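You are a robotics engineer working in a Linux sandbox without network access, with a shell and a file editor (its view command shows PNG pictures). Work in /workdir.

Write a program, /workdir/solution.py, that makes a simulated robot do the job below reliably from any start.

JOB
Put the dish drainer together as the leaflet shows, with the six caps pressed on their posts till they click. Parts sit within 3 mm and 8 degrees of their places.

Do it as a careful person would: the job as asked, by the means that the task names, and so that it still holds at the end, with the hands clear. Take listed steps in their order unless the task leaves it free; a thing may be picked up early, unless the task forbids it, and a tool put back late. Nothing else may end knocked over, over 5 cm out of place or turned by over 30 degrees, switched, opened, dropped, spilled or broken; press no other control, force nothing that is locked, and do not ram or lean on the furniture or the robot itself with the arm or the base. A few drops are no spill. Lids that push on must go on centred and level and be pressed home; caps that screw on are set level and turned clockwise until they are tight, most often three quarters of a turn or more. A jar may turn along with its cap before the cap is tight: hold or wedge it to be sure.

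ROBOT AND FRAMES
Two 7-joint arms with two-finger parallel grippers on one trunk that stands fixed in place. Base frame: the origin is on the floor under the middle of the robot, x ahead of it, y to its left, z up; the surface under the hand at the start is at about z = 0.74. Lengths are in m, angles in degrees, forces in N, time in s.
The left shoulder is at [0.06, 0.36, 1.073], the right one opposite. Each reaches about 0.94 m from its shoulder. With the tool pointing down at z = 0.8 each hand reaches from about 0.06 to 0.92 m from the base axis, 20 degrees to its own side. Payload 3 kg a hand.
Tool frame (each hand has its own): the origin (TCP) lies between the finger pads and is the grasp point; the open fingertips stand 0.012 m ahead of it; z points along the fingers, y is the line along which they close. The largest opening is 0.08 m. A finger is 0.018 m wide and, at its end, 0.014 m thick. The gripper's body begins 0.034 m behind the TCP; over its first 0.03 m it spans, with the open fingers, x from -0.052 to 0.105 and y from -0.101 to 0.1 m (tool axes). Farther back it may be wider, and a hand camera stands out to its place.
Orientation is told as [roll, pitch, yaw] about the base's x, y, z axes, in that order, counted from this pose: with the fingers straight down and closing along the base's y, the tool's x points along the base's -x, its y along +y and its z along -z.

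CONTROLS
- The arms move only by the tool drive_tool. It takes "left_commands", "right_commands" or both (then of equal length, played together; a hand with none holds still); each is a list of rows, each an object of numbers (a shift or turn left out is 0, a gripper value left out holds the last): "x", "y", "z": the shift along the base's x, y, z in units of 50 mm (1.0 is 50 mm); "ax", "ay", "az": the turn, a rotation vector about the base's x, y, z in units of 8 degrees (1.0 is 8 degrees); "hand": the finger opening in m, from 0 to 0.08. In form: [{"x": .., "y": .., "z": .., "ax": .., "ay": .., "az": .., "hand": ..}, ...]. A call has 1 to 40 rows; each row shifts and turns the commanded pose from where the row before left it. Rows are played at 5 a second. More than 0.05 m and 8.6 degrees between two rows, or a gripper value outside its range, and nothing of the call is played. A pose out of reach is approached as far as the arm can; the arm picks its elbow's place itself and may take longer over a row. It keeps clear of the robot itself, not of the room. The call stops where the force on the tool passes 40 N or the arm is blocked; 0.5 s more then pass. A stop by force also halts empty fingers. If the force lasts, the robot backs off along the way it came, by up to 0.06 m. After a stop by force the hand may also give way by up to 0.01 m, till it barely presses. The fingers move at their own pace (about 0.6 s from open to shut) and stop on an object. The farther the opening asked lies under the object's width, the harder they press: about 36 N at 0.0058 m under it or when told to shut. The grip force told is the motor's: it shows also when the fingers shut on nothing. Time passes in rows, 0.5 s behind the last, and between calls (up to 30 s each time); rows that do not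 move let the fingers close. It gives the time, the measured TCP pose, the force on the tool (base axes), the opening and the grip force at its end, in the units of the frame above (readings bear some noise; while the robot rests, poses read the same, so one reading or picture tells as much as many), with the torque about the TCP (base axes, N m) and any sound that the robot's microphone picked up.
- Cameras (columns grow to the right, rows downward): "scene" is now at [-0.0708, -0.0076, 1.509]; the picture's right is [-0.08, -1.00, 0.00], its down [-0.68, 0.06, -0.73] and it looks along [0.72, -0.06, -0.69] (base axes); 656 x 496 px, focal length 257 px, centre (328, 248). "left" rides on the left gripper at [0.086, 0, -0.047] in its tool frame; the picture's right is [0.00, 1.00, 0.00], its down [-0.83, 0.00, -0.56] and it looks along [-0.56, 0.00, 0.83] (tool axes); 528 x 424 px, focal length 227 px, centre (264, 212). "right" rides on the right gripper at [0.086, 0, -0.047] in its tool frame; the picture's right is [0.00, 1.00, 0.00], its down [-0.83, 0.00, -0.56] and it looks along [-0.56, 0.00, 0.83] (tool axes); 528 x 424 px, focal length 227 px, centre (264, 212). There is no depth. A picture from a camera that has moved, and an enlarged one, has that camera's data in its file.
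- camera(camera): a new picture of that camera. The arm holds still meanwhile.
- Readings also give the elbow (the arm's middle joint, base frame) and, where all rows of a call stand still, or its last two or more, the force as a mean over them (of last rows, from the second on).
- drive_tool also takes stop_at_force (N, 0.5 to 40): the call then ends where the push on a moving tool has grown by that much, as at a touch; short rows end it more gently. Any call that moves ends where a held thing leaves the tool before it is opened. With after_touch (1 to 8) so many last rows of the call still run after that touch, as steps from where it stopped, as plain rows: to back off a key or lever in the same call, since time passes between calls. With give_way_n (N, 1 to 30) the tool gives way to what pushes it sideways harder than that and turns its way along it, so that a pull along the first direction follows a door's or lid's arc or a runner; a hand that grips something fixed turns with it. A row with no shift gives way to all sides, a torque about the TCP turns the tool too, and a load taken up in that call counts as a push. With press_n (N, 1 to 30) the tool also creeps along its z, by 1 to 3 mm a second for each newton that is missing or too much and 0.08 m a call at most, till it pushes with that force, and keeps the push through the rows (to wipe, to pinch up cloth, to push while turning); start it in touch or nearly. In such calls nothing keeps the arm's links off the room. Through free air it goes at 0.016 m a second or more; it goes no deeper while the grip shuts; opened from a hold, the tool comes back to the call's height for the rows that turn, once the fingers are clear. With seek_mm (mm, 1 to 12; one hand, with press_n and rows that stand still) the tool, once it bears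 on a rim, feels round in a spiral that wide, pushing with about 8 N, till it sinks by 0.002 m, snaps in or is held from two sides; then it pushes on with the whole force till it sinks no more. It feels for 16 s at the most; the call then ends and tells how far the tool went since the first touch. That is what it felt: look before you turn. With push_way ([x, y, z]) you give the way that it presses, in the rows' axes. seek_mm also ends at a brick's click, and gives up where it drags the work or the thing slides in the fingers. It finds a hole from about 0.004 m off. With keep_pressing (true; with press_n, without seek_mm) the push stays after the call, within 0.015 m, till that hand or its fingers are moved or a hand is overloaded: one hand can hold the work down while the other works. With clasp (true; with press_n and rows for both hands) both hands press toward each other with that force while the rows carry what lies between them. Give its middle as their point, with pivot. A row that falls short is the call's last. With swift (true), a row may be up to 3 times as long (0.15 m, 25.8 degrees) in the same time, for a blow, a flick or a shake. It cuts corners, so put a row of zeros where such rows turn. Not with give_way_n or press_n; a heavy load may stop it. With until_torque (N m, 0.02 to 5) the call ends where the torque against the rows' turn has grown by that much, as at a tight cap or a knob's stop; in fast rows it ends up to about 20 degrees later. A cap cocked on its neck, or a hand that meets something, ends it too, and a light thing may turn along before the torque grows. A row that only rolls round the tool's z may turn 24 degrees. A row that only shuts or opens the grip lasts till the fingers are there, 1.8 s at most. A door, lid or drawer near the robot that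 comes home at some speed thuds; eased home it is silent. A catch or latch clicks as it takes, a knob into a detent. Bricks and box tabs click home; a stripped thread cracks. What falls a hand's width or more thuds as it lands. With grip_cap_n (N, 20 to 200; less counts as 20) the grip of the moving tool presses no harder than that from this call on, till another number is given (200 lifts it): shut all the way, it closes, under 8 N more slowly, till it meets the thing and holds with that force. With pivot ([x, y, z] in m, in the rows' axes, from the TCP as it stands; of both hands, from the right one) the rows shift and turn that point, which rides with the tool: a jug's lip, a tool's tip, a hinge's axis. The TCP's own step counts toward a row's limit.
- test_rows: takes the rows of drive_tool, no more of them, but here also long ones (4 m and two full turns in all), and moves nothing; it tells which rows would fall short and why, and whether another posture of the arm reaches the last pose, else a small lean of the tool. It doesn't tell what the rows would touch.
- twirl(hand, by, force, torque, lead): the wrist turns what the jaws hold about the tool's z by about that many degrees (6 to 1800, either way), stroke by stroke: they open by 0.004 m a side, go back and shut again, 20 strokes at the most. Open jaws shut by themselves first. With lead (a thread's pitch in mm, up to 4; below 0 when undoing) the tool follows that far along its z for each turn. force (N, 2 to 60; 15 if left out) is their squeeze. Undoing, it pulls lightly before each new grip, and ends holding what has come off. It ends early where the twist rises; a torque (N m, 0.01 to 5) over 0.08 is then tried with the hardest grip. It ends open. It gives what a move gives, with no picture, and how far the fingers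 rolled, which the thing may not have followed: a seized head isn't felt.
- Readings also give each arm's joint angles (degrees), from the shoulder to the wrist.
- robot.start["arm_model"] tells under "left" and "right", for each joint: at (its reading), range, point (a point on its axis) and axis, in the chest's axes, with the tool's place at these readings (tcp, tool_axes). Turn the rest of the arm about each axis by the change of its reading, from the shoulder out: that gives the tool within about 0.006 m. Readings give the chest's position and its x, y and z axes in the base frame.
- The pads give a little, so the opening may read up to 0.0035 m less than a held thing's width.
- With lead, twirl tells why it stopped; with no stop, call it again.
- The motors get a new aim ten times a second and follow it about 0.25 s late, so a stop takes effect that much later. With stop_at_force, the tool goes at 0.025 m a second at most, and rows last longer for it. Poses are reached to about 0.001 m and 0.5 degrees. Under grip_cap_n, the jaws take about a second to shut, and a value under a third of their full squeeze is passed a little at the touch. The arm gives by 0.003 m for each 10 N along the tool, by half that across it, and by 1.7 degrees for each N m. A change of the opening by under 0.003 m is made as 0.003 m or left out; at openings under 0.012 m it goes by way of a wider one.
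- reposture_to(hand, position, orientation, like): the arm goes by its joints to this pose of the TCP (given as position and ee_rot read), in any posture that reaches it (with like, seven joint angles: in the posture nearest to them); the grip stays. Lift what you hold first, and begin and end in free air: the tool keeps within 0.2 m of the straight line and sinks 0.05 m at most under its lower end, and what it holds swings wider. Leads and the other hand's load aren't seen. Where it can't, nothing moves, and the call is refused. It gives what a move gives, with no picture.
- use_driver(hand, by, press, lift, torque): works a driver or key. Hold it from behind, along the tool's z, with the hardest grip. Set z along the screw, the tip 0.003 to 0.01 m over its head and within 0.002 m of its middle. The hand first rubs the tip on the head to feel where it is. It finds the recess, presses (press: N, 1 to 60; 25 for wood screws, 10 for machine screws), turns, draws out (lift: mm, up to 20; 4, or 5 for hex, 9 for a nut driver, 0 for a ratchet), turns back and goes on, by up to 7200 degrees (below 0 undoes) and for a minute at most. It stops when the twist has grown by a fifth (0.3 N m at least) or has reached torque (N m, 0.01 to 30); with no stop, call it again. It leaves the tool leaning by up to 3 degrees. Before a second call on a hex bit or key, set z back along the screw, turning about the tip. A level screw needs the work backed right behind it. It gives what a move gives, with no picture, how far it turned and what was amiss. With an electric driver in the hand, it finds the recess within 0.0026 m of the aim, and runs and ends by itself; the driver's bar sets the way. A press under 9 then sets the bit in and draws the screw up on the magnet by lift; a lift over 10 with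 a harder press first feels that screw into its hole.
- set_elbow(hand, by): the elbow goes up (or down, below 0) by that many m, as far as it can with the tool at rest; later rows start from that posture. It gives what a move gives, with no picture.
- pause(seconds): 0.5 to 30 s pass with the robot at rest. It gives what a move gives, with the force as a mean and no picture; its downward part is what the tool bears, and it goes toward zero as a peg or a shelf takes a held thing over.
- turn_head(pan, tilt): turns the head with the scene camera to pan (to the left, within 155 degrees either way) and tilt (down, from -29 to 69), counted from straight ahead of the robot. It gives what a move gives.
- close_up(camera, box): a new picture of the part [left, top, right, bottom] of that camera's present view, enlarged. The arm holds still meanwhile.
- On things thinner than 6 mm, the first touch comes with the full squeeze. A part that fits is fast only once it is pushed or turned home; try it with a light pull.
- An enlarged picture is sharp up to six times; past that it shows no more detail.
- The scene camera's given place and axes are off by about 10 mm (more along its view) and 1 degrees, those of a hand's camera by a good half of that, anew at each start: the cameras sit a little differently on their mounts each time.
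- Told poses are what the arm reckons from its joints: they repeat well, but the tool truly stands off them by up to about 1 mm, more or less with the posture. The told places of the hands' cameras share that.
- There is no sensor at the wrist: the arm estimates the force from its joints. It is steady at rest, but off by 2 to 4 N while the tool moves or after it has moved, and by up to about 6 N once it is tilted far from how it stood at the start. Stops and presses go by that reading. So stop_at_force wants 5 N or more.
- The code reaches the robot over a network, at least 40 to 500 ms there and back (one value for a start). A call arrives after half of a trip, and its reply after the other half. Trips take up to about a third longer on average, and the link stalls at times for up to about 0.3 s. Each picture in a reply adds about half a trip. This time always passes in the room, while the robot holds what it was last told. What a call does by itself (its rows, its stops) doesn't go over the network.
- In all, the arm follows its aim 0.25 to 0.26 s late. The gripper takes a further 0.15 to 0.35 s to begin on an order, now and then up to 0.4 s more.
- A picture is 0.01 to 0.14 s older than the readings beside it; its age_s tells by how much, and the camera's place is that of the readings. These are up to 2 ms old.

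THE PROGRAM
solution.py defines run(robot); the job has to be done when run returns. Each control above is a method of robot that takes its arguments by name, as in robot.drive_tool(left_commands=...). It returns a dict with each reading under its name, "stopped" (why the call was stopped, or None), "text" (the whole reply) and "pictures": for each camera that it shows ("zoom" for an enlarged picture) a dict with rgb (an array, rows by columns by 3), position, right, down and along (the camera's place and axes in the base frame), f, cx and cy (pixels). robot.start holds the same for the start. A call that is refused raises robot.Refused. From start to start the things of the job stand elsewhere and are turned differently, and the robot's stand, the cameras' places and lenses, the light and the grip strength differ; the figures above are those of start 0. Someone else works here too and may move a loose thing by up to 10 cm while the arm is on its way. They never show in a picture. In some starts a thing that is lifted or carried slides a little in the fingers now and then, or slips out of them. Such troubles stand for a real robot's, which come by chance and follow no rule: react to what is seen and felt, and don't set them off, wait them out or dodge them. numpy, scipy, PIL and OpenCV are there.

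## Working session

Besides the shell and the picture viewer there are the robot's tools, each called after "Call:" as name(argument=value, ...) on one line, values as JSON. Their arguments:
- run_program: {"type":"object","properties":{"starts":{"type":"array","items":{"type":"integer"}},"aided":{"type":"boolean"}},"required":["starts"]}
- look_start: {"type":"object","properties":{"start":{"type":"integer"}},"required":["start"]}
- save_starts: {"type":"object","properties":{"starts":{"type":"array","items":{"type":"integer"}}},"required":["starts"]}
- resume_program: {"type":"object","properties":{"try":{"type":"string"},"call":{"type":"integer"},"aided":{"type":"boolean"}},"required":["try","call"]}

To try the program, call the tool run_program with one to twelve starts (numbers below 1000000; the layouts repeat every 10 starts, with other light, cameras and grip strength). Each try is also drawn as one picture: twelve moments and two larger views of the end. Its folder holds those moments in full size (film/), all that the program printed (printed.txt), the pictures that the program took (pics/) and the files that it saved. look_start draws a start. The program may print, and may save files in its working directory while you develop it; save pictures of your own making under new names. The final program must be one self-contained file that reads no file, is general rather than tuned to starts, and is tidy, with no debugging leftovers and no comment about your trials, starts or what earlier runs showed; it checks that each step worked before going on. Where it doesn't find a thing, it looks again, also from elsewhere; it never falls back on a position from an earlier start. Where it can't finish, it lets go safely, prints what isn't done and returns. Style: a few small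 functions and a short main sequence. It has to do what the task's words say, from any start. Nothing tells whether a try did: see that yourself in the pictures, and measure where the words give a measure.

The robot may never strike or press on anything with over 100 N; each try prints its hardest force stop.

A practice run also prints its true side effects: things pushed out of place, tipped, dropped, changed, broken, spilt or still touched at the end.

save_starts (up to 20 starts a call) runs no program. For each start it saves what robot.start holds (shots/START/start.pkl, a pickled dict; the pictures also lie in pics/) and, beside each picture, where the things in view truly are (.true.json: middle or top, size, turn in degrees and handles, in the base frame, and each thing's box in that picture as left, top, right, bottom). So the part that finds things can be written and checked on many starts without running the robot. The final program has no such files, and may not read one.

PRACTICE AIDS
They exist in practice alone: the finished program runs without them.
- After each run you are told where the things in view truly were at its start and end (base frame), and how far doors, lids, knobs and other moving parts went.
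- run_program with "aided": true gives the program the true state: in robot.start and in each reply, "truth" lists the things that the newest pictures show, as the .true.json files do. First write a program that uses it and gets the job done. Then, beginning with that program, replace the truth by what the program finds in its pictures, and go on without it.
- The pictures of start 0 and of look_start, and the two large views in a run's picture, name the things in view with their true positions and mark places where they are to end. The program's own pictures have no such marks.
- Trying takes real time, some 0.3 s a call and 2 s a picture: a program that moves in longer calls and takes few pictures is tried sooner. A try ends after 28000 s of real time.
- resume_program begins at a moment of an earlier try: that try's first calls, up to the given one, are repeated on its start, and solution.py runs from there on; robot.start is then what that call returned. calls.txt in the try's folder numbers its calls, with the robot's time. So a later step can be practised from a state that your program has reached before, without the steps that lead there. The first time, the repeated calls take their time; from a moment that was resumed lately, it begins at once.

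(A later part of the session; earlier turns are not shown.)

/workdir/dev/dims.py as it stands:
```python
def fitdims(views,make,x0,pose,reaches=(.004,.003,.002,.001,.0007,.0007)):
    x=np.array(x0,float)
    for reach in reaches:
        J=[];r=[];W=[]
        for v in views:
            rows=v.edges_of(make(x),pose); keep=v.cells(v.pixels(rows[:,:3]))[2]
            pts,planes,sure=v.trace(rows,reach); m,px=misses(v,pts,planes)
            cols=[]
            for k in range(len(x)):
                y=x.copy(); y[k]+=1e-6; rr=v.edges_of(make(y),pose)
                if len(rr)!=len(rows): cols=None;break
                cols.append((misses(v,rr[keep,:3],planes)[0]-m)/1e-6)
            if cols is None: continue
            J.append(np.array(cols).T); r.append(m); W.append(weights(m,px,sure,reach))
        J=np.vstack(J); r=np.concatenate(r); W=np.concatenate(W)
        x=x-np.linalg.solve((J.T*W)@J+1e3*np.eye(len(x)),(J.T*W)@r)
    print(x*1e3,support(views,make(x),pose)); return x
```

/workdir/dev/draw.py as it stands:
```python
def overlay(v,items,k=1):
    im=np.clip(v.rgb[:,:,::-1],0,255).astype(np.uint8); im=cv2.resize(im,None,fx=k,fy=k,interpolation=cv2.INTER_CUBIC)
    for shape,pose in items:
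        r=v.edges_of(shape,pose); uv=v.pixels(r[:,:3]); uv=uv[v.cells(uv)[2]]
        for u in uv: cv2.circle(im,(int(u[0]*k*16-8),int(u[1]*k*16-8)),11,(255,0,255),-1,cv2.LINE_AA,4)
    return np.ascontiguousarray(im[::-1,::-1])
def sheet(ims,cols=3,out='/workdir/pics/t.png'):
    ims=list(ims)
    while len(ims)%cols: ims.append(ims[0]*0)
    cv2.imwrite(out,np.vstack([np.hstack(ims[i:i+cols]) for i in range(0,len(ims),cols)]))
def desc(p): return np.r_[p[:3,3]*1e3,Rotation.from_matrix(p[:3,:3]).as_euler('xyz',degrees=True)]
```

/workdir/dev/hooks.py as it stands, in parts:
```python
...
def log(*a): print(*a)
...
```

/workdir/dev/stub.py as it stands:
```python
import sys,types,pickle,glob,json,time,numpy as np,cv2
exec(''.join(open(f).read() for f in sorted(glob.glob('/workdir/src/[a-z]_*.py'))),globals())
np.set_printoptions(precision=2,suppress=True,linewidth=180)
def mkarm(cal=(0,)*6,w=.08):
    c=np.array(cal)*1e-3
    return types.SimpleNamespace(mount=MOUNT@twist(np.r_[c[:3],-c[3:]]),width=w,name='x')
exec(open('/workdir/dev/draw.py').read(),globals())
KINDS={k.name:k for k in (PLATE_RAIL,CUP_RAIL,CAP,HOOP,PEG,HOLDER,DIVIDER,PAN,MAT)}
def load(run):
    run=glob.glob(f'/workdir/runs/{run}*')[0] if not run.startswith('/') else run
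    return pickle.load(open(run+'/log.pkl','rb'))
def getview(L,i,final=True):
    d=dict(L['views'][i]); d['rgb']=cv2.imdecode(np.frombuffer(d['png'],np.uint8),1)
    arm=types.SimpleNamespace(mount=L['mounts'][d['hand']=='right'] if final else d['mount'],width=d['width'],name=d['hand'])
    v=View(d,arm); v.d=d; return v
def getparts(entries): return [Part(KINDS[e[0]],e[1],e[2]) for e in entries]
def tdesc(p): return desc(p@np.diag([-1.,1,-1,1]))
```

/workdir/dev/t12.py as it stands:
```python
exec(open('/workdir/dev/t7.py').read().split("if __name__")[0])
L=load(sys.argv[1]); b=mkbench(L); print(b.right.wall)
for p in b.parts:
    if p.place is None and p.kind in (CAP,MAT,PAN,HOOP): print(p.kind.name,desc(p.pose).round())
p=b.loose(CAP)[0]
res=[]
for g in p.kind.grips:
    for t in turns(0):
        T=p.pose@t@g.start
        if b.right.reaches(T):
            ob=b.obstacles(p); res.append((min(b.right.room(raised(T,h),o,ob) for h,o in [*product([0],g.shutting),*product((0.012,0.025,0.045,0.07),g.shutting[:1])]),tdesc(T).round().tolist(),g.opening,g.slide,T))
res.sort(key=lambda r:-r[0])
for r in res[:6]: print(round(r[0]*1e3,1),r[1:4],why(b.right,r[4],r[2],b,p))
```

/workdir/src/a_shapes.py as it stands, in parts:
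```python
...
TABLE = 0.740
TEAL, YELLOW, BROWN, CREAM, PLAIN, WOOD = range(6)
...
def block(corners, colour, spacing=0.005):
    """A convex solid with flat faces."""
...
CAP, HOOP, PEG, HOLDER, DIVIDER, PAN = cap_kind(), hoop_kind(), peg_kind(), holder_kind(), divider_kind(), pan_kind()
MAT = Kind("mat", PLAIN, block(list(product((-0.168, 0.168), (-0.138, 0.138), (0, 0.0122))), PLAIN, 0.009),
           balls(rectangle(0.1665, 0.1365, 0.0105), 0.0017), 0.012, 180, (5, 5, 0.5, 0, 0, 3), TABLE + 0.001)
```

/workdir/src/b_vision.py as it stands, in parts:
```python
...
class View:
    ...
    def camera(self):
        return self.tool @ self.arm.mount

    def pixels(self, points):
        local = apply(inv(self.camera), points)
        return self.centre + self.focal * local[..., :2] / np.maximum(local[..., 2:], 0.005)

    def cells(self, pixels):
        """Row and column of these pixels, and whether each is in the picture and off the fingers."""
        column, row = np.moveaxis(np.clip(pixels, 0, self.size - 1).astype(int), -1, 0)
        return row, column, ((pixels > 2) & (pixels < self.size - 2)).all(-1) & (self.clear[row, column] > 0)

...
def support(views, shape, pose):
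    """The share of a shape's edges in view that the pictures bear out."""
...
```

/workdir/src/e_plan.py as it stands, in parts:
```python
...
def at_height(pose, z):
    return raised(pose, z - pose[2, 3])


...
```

View /workdir/pics/t1.png

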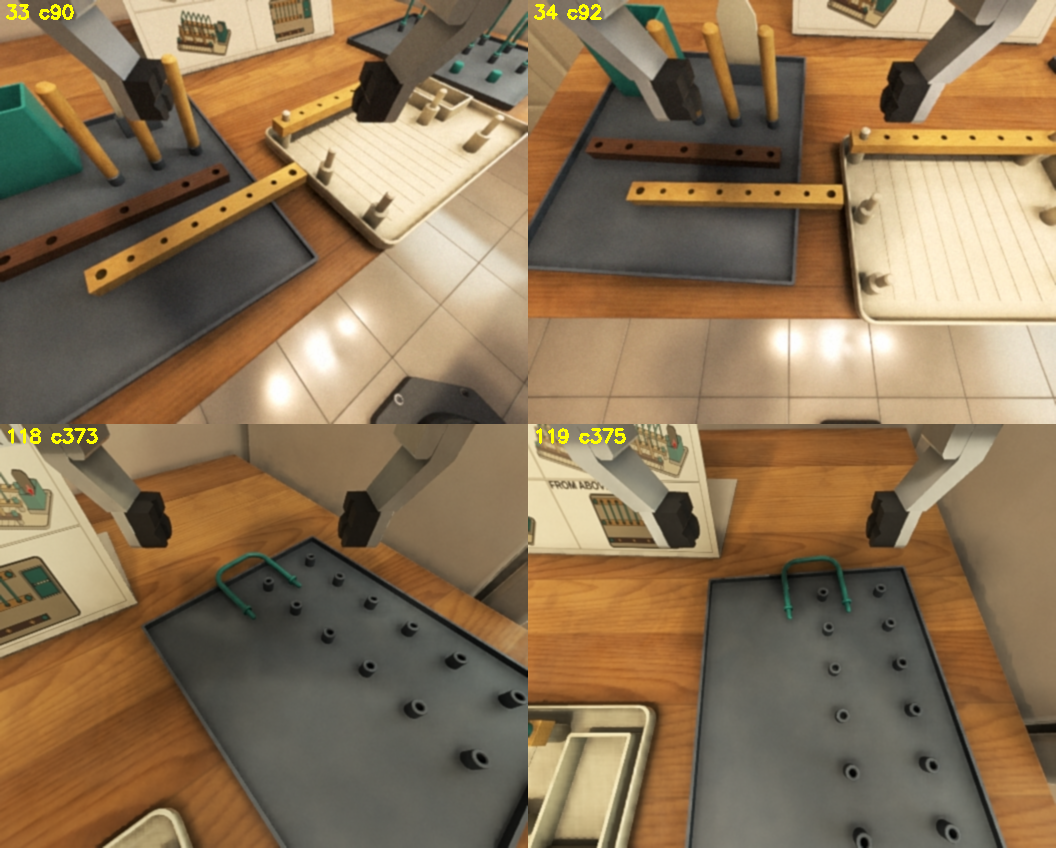

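View /workdir/pics/t.png

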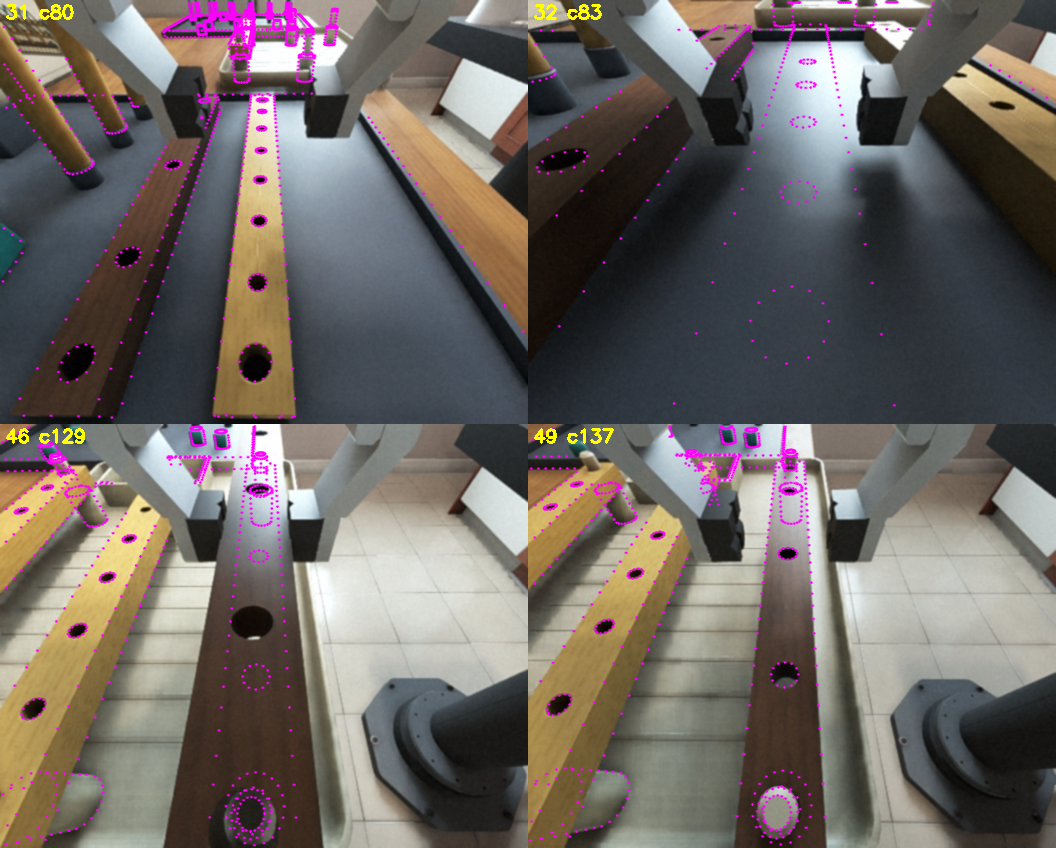

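```bash
cd /workdir
sed -i 's/for r in res\[:6\].*/for r in res[:3]: print(round(r[0]*1e3,1),r[1],round(r[2],3),round(r[3],3),[(float(a),b,c,d) for a,b,c,d in why(b.right,r[4],r[2],b,p)[0]],why(b.right,r[4],r[2],b,p)[1:])/; s/if p.place is None and p.kind in (CAP,MAT,PAN,HOOP): print(p.kind.name,desc(p.pose).round())/if p.place is None and p.kind in (CAP,MAT): print(p.kind.name,desc(p.pose).round()[[0,1,2,5]],end="; ")/' dev/t12.py; for s in 31 33 36; do python3 dev/t12.py 022_start$s; done; python3 - <<'E'
exec(open('/workdir/dev/stub.py').read())
ims=[]
for s in (31,33,36):
    L=load(f'022_start{s}'); P=getparts(L['parts']); cap=[p for p in P if p.kind is CAP and p.place is None][0]
    best=[]
    for i,d in enumerate(L['views']):
        if d['hand']!='right': continue
        v=getview(L,i); u=v.pixels(cap.middle)
        if v.cells(u)[2] and support([v],cap.shape,cap.pose)>.4: best.append((norm(v.camera[:3,3]-cap.middle)/v.focal,i))
    v=getview(L,min(best)[1]); im=overlay(v,[(p.shape,p.pose) for p in P if p.kind in(CAP,MAT)],2); c=((v.size-v.pixels(cap.middle))*2).astype(int)
    im=cv2.copyMakeBorder(im,250,250,250,250,0); ims.append(im[c[1]+50:c[1]+450,c[0]:c[0]+500])
sheet(ims,3)
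E
```

```text
-0.7125266232092801
cap [ 788. -585.  746.    0.]; mat [ 759. -459.  743.    2.]; mat [757. 219. 742.   0.]; 1.0 [812.0, -581.0, 762.0, -0.0, -6.0, 90.0] 0.074 -0.024 [(1.0, 'hoop', 1, 0), (1.9, 'mat', 9, 0)] (np.float64(0.009), -108)
0.7 [808.0, -581.0, 763.0, -0.0, -12.0, 90.0] 0.066 -0.02 [(0.7, 'hoop', 2, 0), (0.9, 'hoop', 2, 0.012)] (np.float64(0.006), -109)
0.7 [808.0, -581.0, 762.0, -0.0, -6.0, 90.0] 0.066 -0.02 [(0.7, 'hoop', 2, 0), (0.8, 'hoop', 2, 0.012)] (np.float64(0.013), -108)
-0.5391992522386557
cap [ 869. -312.  742.   -0.]; mat [ 765. -316.  741.   -6.]; mat [745. 363. 741.   1.]; 0.3 [858.0, -315.0, 760.0, -0.0, 36.0, 105.0] 0.05 0.012 [(0.3, 'hoop', 0, 0), (0.7, 'hoop', 0, 0.012)] (np.float64(0.009), -94)
0.3 [854.0, -316.0, 760.0, -0.0, 36.0, 105.0] 0.058 0.016 [(0.3, 'hoop', 0, 0), (0.3, 'hoop', 4, 0)] (np.float64(0.013), -94)
-3.0 [850.0, -317.0, 760.0, -0.0, 36.0, 105.0] 0.066 0.02 [(-3.0, 'hoop', 4, 0), (0.3, 'hoop', 0, 0)] (np.float64(0.017), -94)
-0.6104918779048593
cap [ 611. -429.  745.   -0.]; mat [ 772. -346.  741.   -1.]; mat [757. 320. 740.  -0.]; 0.7 [611.0, -429.0, 763.0, -0.0, 30.0, 180.0] 0.025 0 [(0.7, 'mat', 9, 0), (2.2, 'hoop', 4, 0)] (np.float64(0.305), -188)
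0.7 [611.0, -429.0, 763.0, -0.0, 30.0, 180.0] 0.026 0.0 [(0.7, 'mat', 9, 0), (2.2, 'hoop', 4, 0)] (np.float64(0.305), -188)
0.6 [611.0, -429.0, 763.0, -0.0, 30.0, 180.0] 0.032 0 [(0.6, 'mat', 9, 0), (2.2, 'hoop', 4, 0)] (np.float64(0.305), -188)
```

View /workdir/pics/t.png

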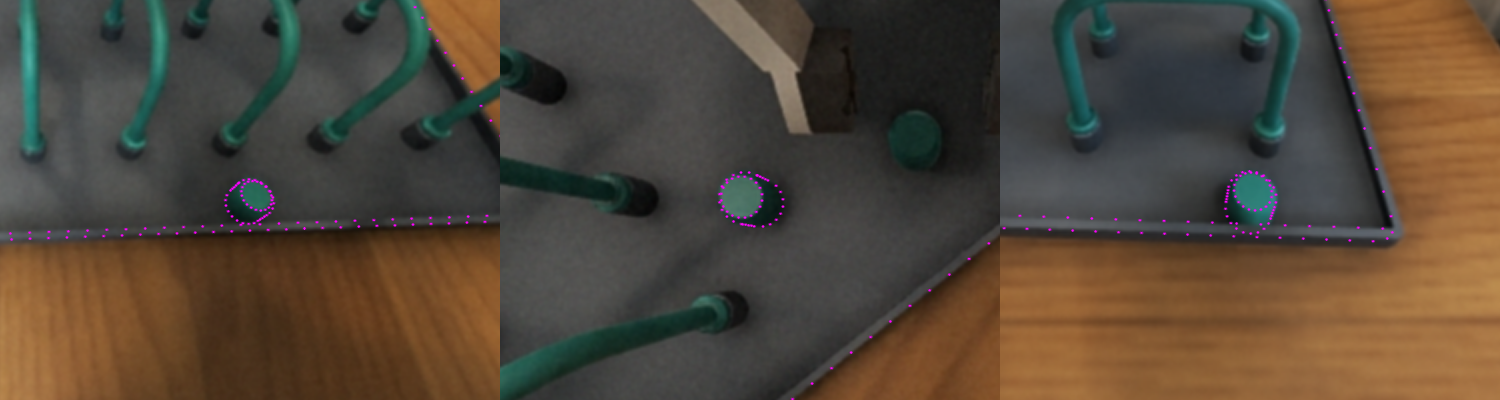

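```bash
cd /workdir; python3 - <<'E'
import re,glob,numpy as np,collections
num=lambda s:[float(x) for x in re.findall(r'-?\d+\.?\d*',s)]
tries=collections.defaultdict(list); lat=collections.defaultdict(list)
for f in sorted(glob.glob('runs/022*/log.txt')):
    kind=None
    for l in open(f):
        m=re.match(r'(plate rail|cup rail|cap|hoop|peg|holder|divider) (left|right) call',l)
        if m: kind=m[1]; tries[kind].append(0)
        if l.startswith('  hold'):
            v=num(l); tries[kind][-1]+=1
            if v[13]>v[6]+.08 or max(map(abs,v[:6]))>1.8: print(f[9:16],kind,l.strip()[:130])
        if 'snapped False' in l: print(f,l)
        if l.startswith('  short'): v=num(l); lat[kind].append(v[1:3])
        if l.startswith('  inspect'):
            v=num(l)[2:]
            if v[13]>v[6]+.05 or abs(v[2])>1.6 or v[6]<.4: print(f[9:16],kind,l.strip()[:130])
for k,v in tries.items(): print(k,collections.Counter(v),np.std(lat[k],0).round(2),np.abs(lat[k]).max(0))
E
cat > dev/t15.py <<'E'
exec(open('/workdir/dev/stub.py').read()); exec(open('/workdir/dev/dims.py').read())
for s in (30,31,33,36,38):
    L=load(f'022_start{s}'); mats=[p for p in getparts(L['views'][26]['parts']) if p.kind is MAT]
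    for m,h in zip(mats,('right','left')):
        vs=[getview(L,i) for i in range(1,22) if L['views'][i]['hand']==h and i>0]
        def make(x): return block(list(product((x[3]-x[0],x[3]+x[0]),(x[4]-x[1],x[4]+x[1]),(0,x[2]))),PLAIN,0.0093)
        pose=at_height(m.pose,TABLE+.001); print(s,h,end=' ')
        try: fitdims(vs,make,[.168,.138,.0122,0,0],pose)
        except Exception as e: print(e)
E
python3 dev/t15.py
```

```text
start30 peg hold [ 0.06  0.57  0.    0.22  0.38 -0.  ] 0.38 loose [ 6.48  0.04 -0.16 -0.13  1.66 -0.01] 0.63
start32 cup rail inspect [48, 49] [ 0.06  0.07 -0.13 -0.    0.    0.27] 0.29 [ 0.05  0.06 -0.05 -0.08  0.09  0.28] 0.28
start34 hoop hold [-0.37  0.8  -0.   -0.68 -0.95 -0.27] 0.66 loose [-1.53 -0.15  1.31  0.07  0.94  0.27] 0.75
start34 holder hold [ 0.02 -0.11  0.    0.19  0.21  0.72] 0.6 loose [ 1.16  0.52  2.72 -0.34 -0.31 -0.91] 0.72
start36 cap hold [-0.73 -0.1  -0.   -0.2  -0.28 -0.01] 0.44 loose [ 0.95  0.   -1.36  0.16  0.52  0.  ] 0.85
start37 cup rail inspect [43, 44] [ 0.42  0.1   0.01 -0.    0.    0.01] 0.29 [ 0.25  0.1   0.11 -0.04  0.88  0.02] 0.29
start38 plate rail hold [-0.46 -0.5  -0.   -0.15  2.37  0.35] 0.42 loose [-0.14  0.26  0.75 -0.01  1.49 -0.31] 0.61
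start38 divider hold [-0.03 -0.19 -0.   -0.04  0.01 -0.08] 0.59 loose [-2.   -0.19  2.08 -0.22  2.98 -0.3 ] 0.71
start39 plate rail hold [-0.13  0.4   0.    0.01 -0.59  0.2 ] 0.46 loose [ 0.   -0.31 -1.92 -0.09 -2.02  0.35] 0.84
plate rail Counter({1: 18, 0: 3}) [0.34 0.36] [0.73 0.73]
cup rail Counter({1: 9, 0: 5}) [0.23 0.25] [0.61 0.48]
cap Counter({1: 39, 0: 1}) [0.27 0.47] [0.91 1.84]
hoop Counter({1: 22, 2: 1, 0: 1}) [0.36 0.44] [1.09 0.86]
peg Counter({1: 8, 2: 1}) [0.32 0.29] [0.69 0.61]
holder Counter({1: 3}) [0.29 0.05] [0.49 0.13]
divider Counter({1: 3}) [0.2  0.49] [0.52 0.66]
30 right [169.41 138.59  12.39   1.29   0.49] 0.8242892
30 left [168.92 138.45  11.88   0.95  -1.15] 0.7278603
31 right [169.24 138.6   12.57   1.01   0.34] 0.79467416
31 left [168.98 140.19  12.65   0.9    0.22] 0.60498935
33 right [168.16 139.18  11.32   0.46   0.91] 0.72305554
33 left [168.48 138.43  12.26  -0.09  -1.29] 0.73164266
36 right [168.94 138.93  11.09   1.08   0.04] 0.85088164
36 left [168.11 138.21  11.69   0.02  -1.59] 0.672614
38 right [168.91 139.06  11.48   0.89   0.16] 0.79866344
38 left [168.34 138.32  12.41   0.36  -0.86] 0.727783
```

```bash
cd /workdir; cat > dev/t16.py <<'E'
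exec(open('/workdir/dev/stub.py').read())
ims=[]
for s in (31,38,33):
    L=load(f'022_start{s}'); P=getparts(L['views'][26]['parts']); mid=np.mean([p.middle for p in P if p.kind is MAT],0); print(s,mid*1e3)
    for i in [k for k in range(18,26) if not any(p[0]=='pan' for p in L['views'][k]['parts'])][-2:]:
        v=getview(L,i); X,Y=np.meshgrid(np.linspace(.35,0,176),np.linspace(.3,-.3,301),indexing='ij')
        pts=np.dstack([X+mid[0],Y+mid[1],X*0+.741]); uv=v.pixels(pts).astype(np.float32)
        im=cv2.remap(v.rgb,uv,None,cv2.INTER_LINEAR)[:,:,::-1].astype(np.uint8); im=cv2.resize(im,None,fx=2,fy=2)
        im[::50,::4]=(0,0,255); im[::4,::50]=(0,0,255); ims.append(im)
sheet(ims,2)
E
python3 dev/t16.py
```

```text
31 [ 756.48 -121.31  748.68]
38 [752.84  93.89 747.64]
33 [752.71  22.53 747.18]
```

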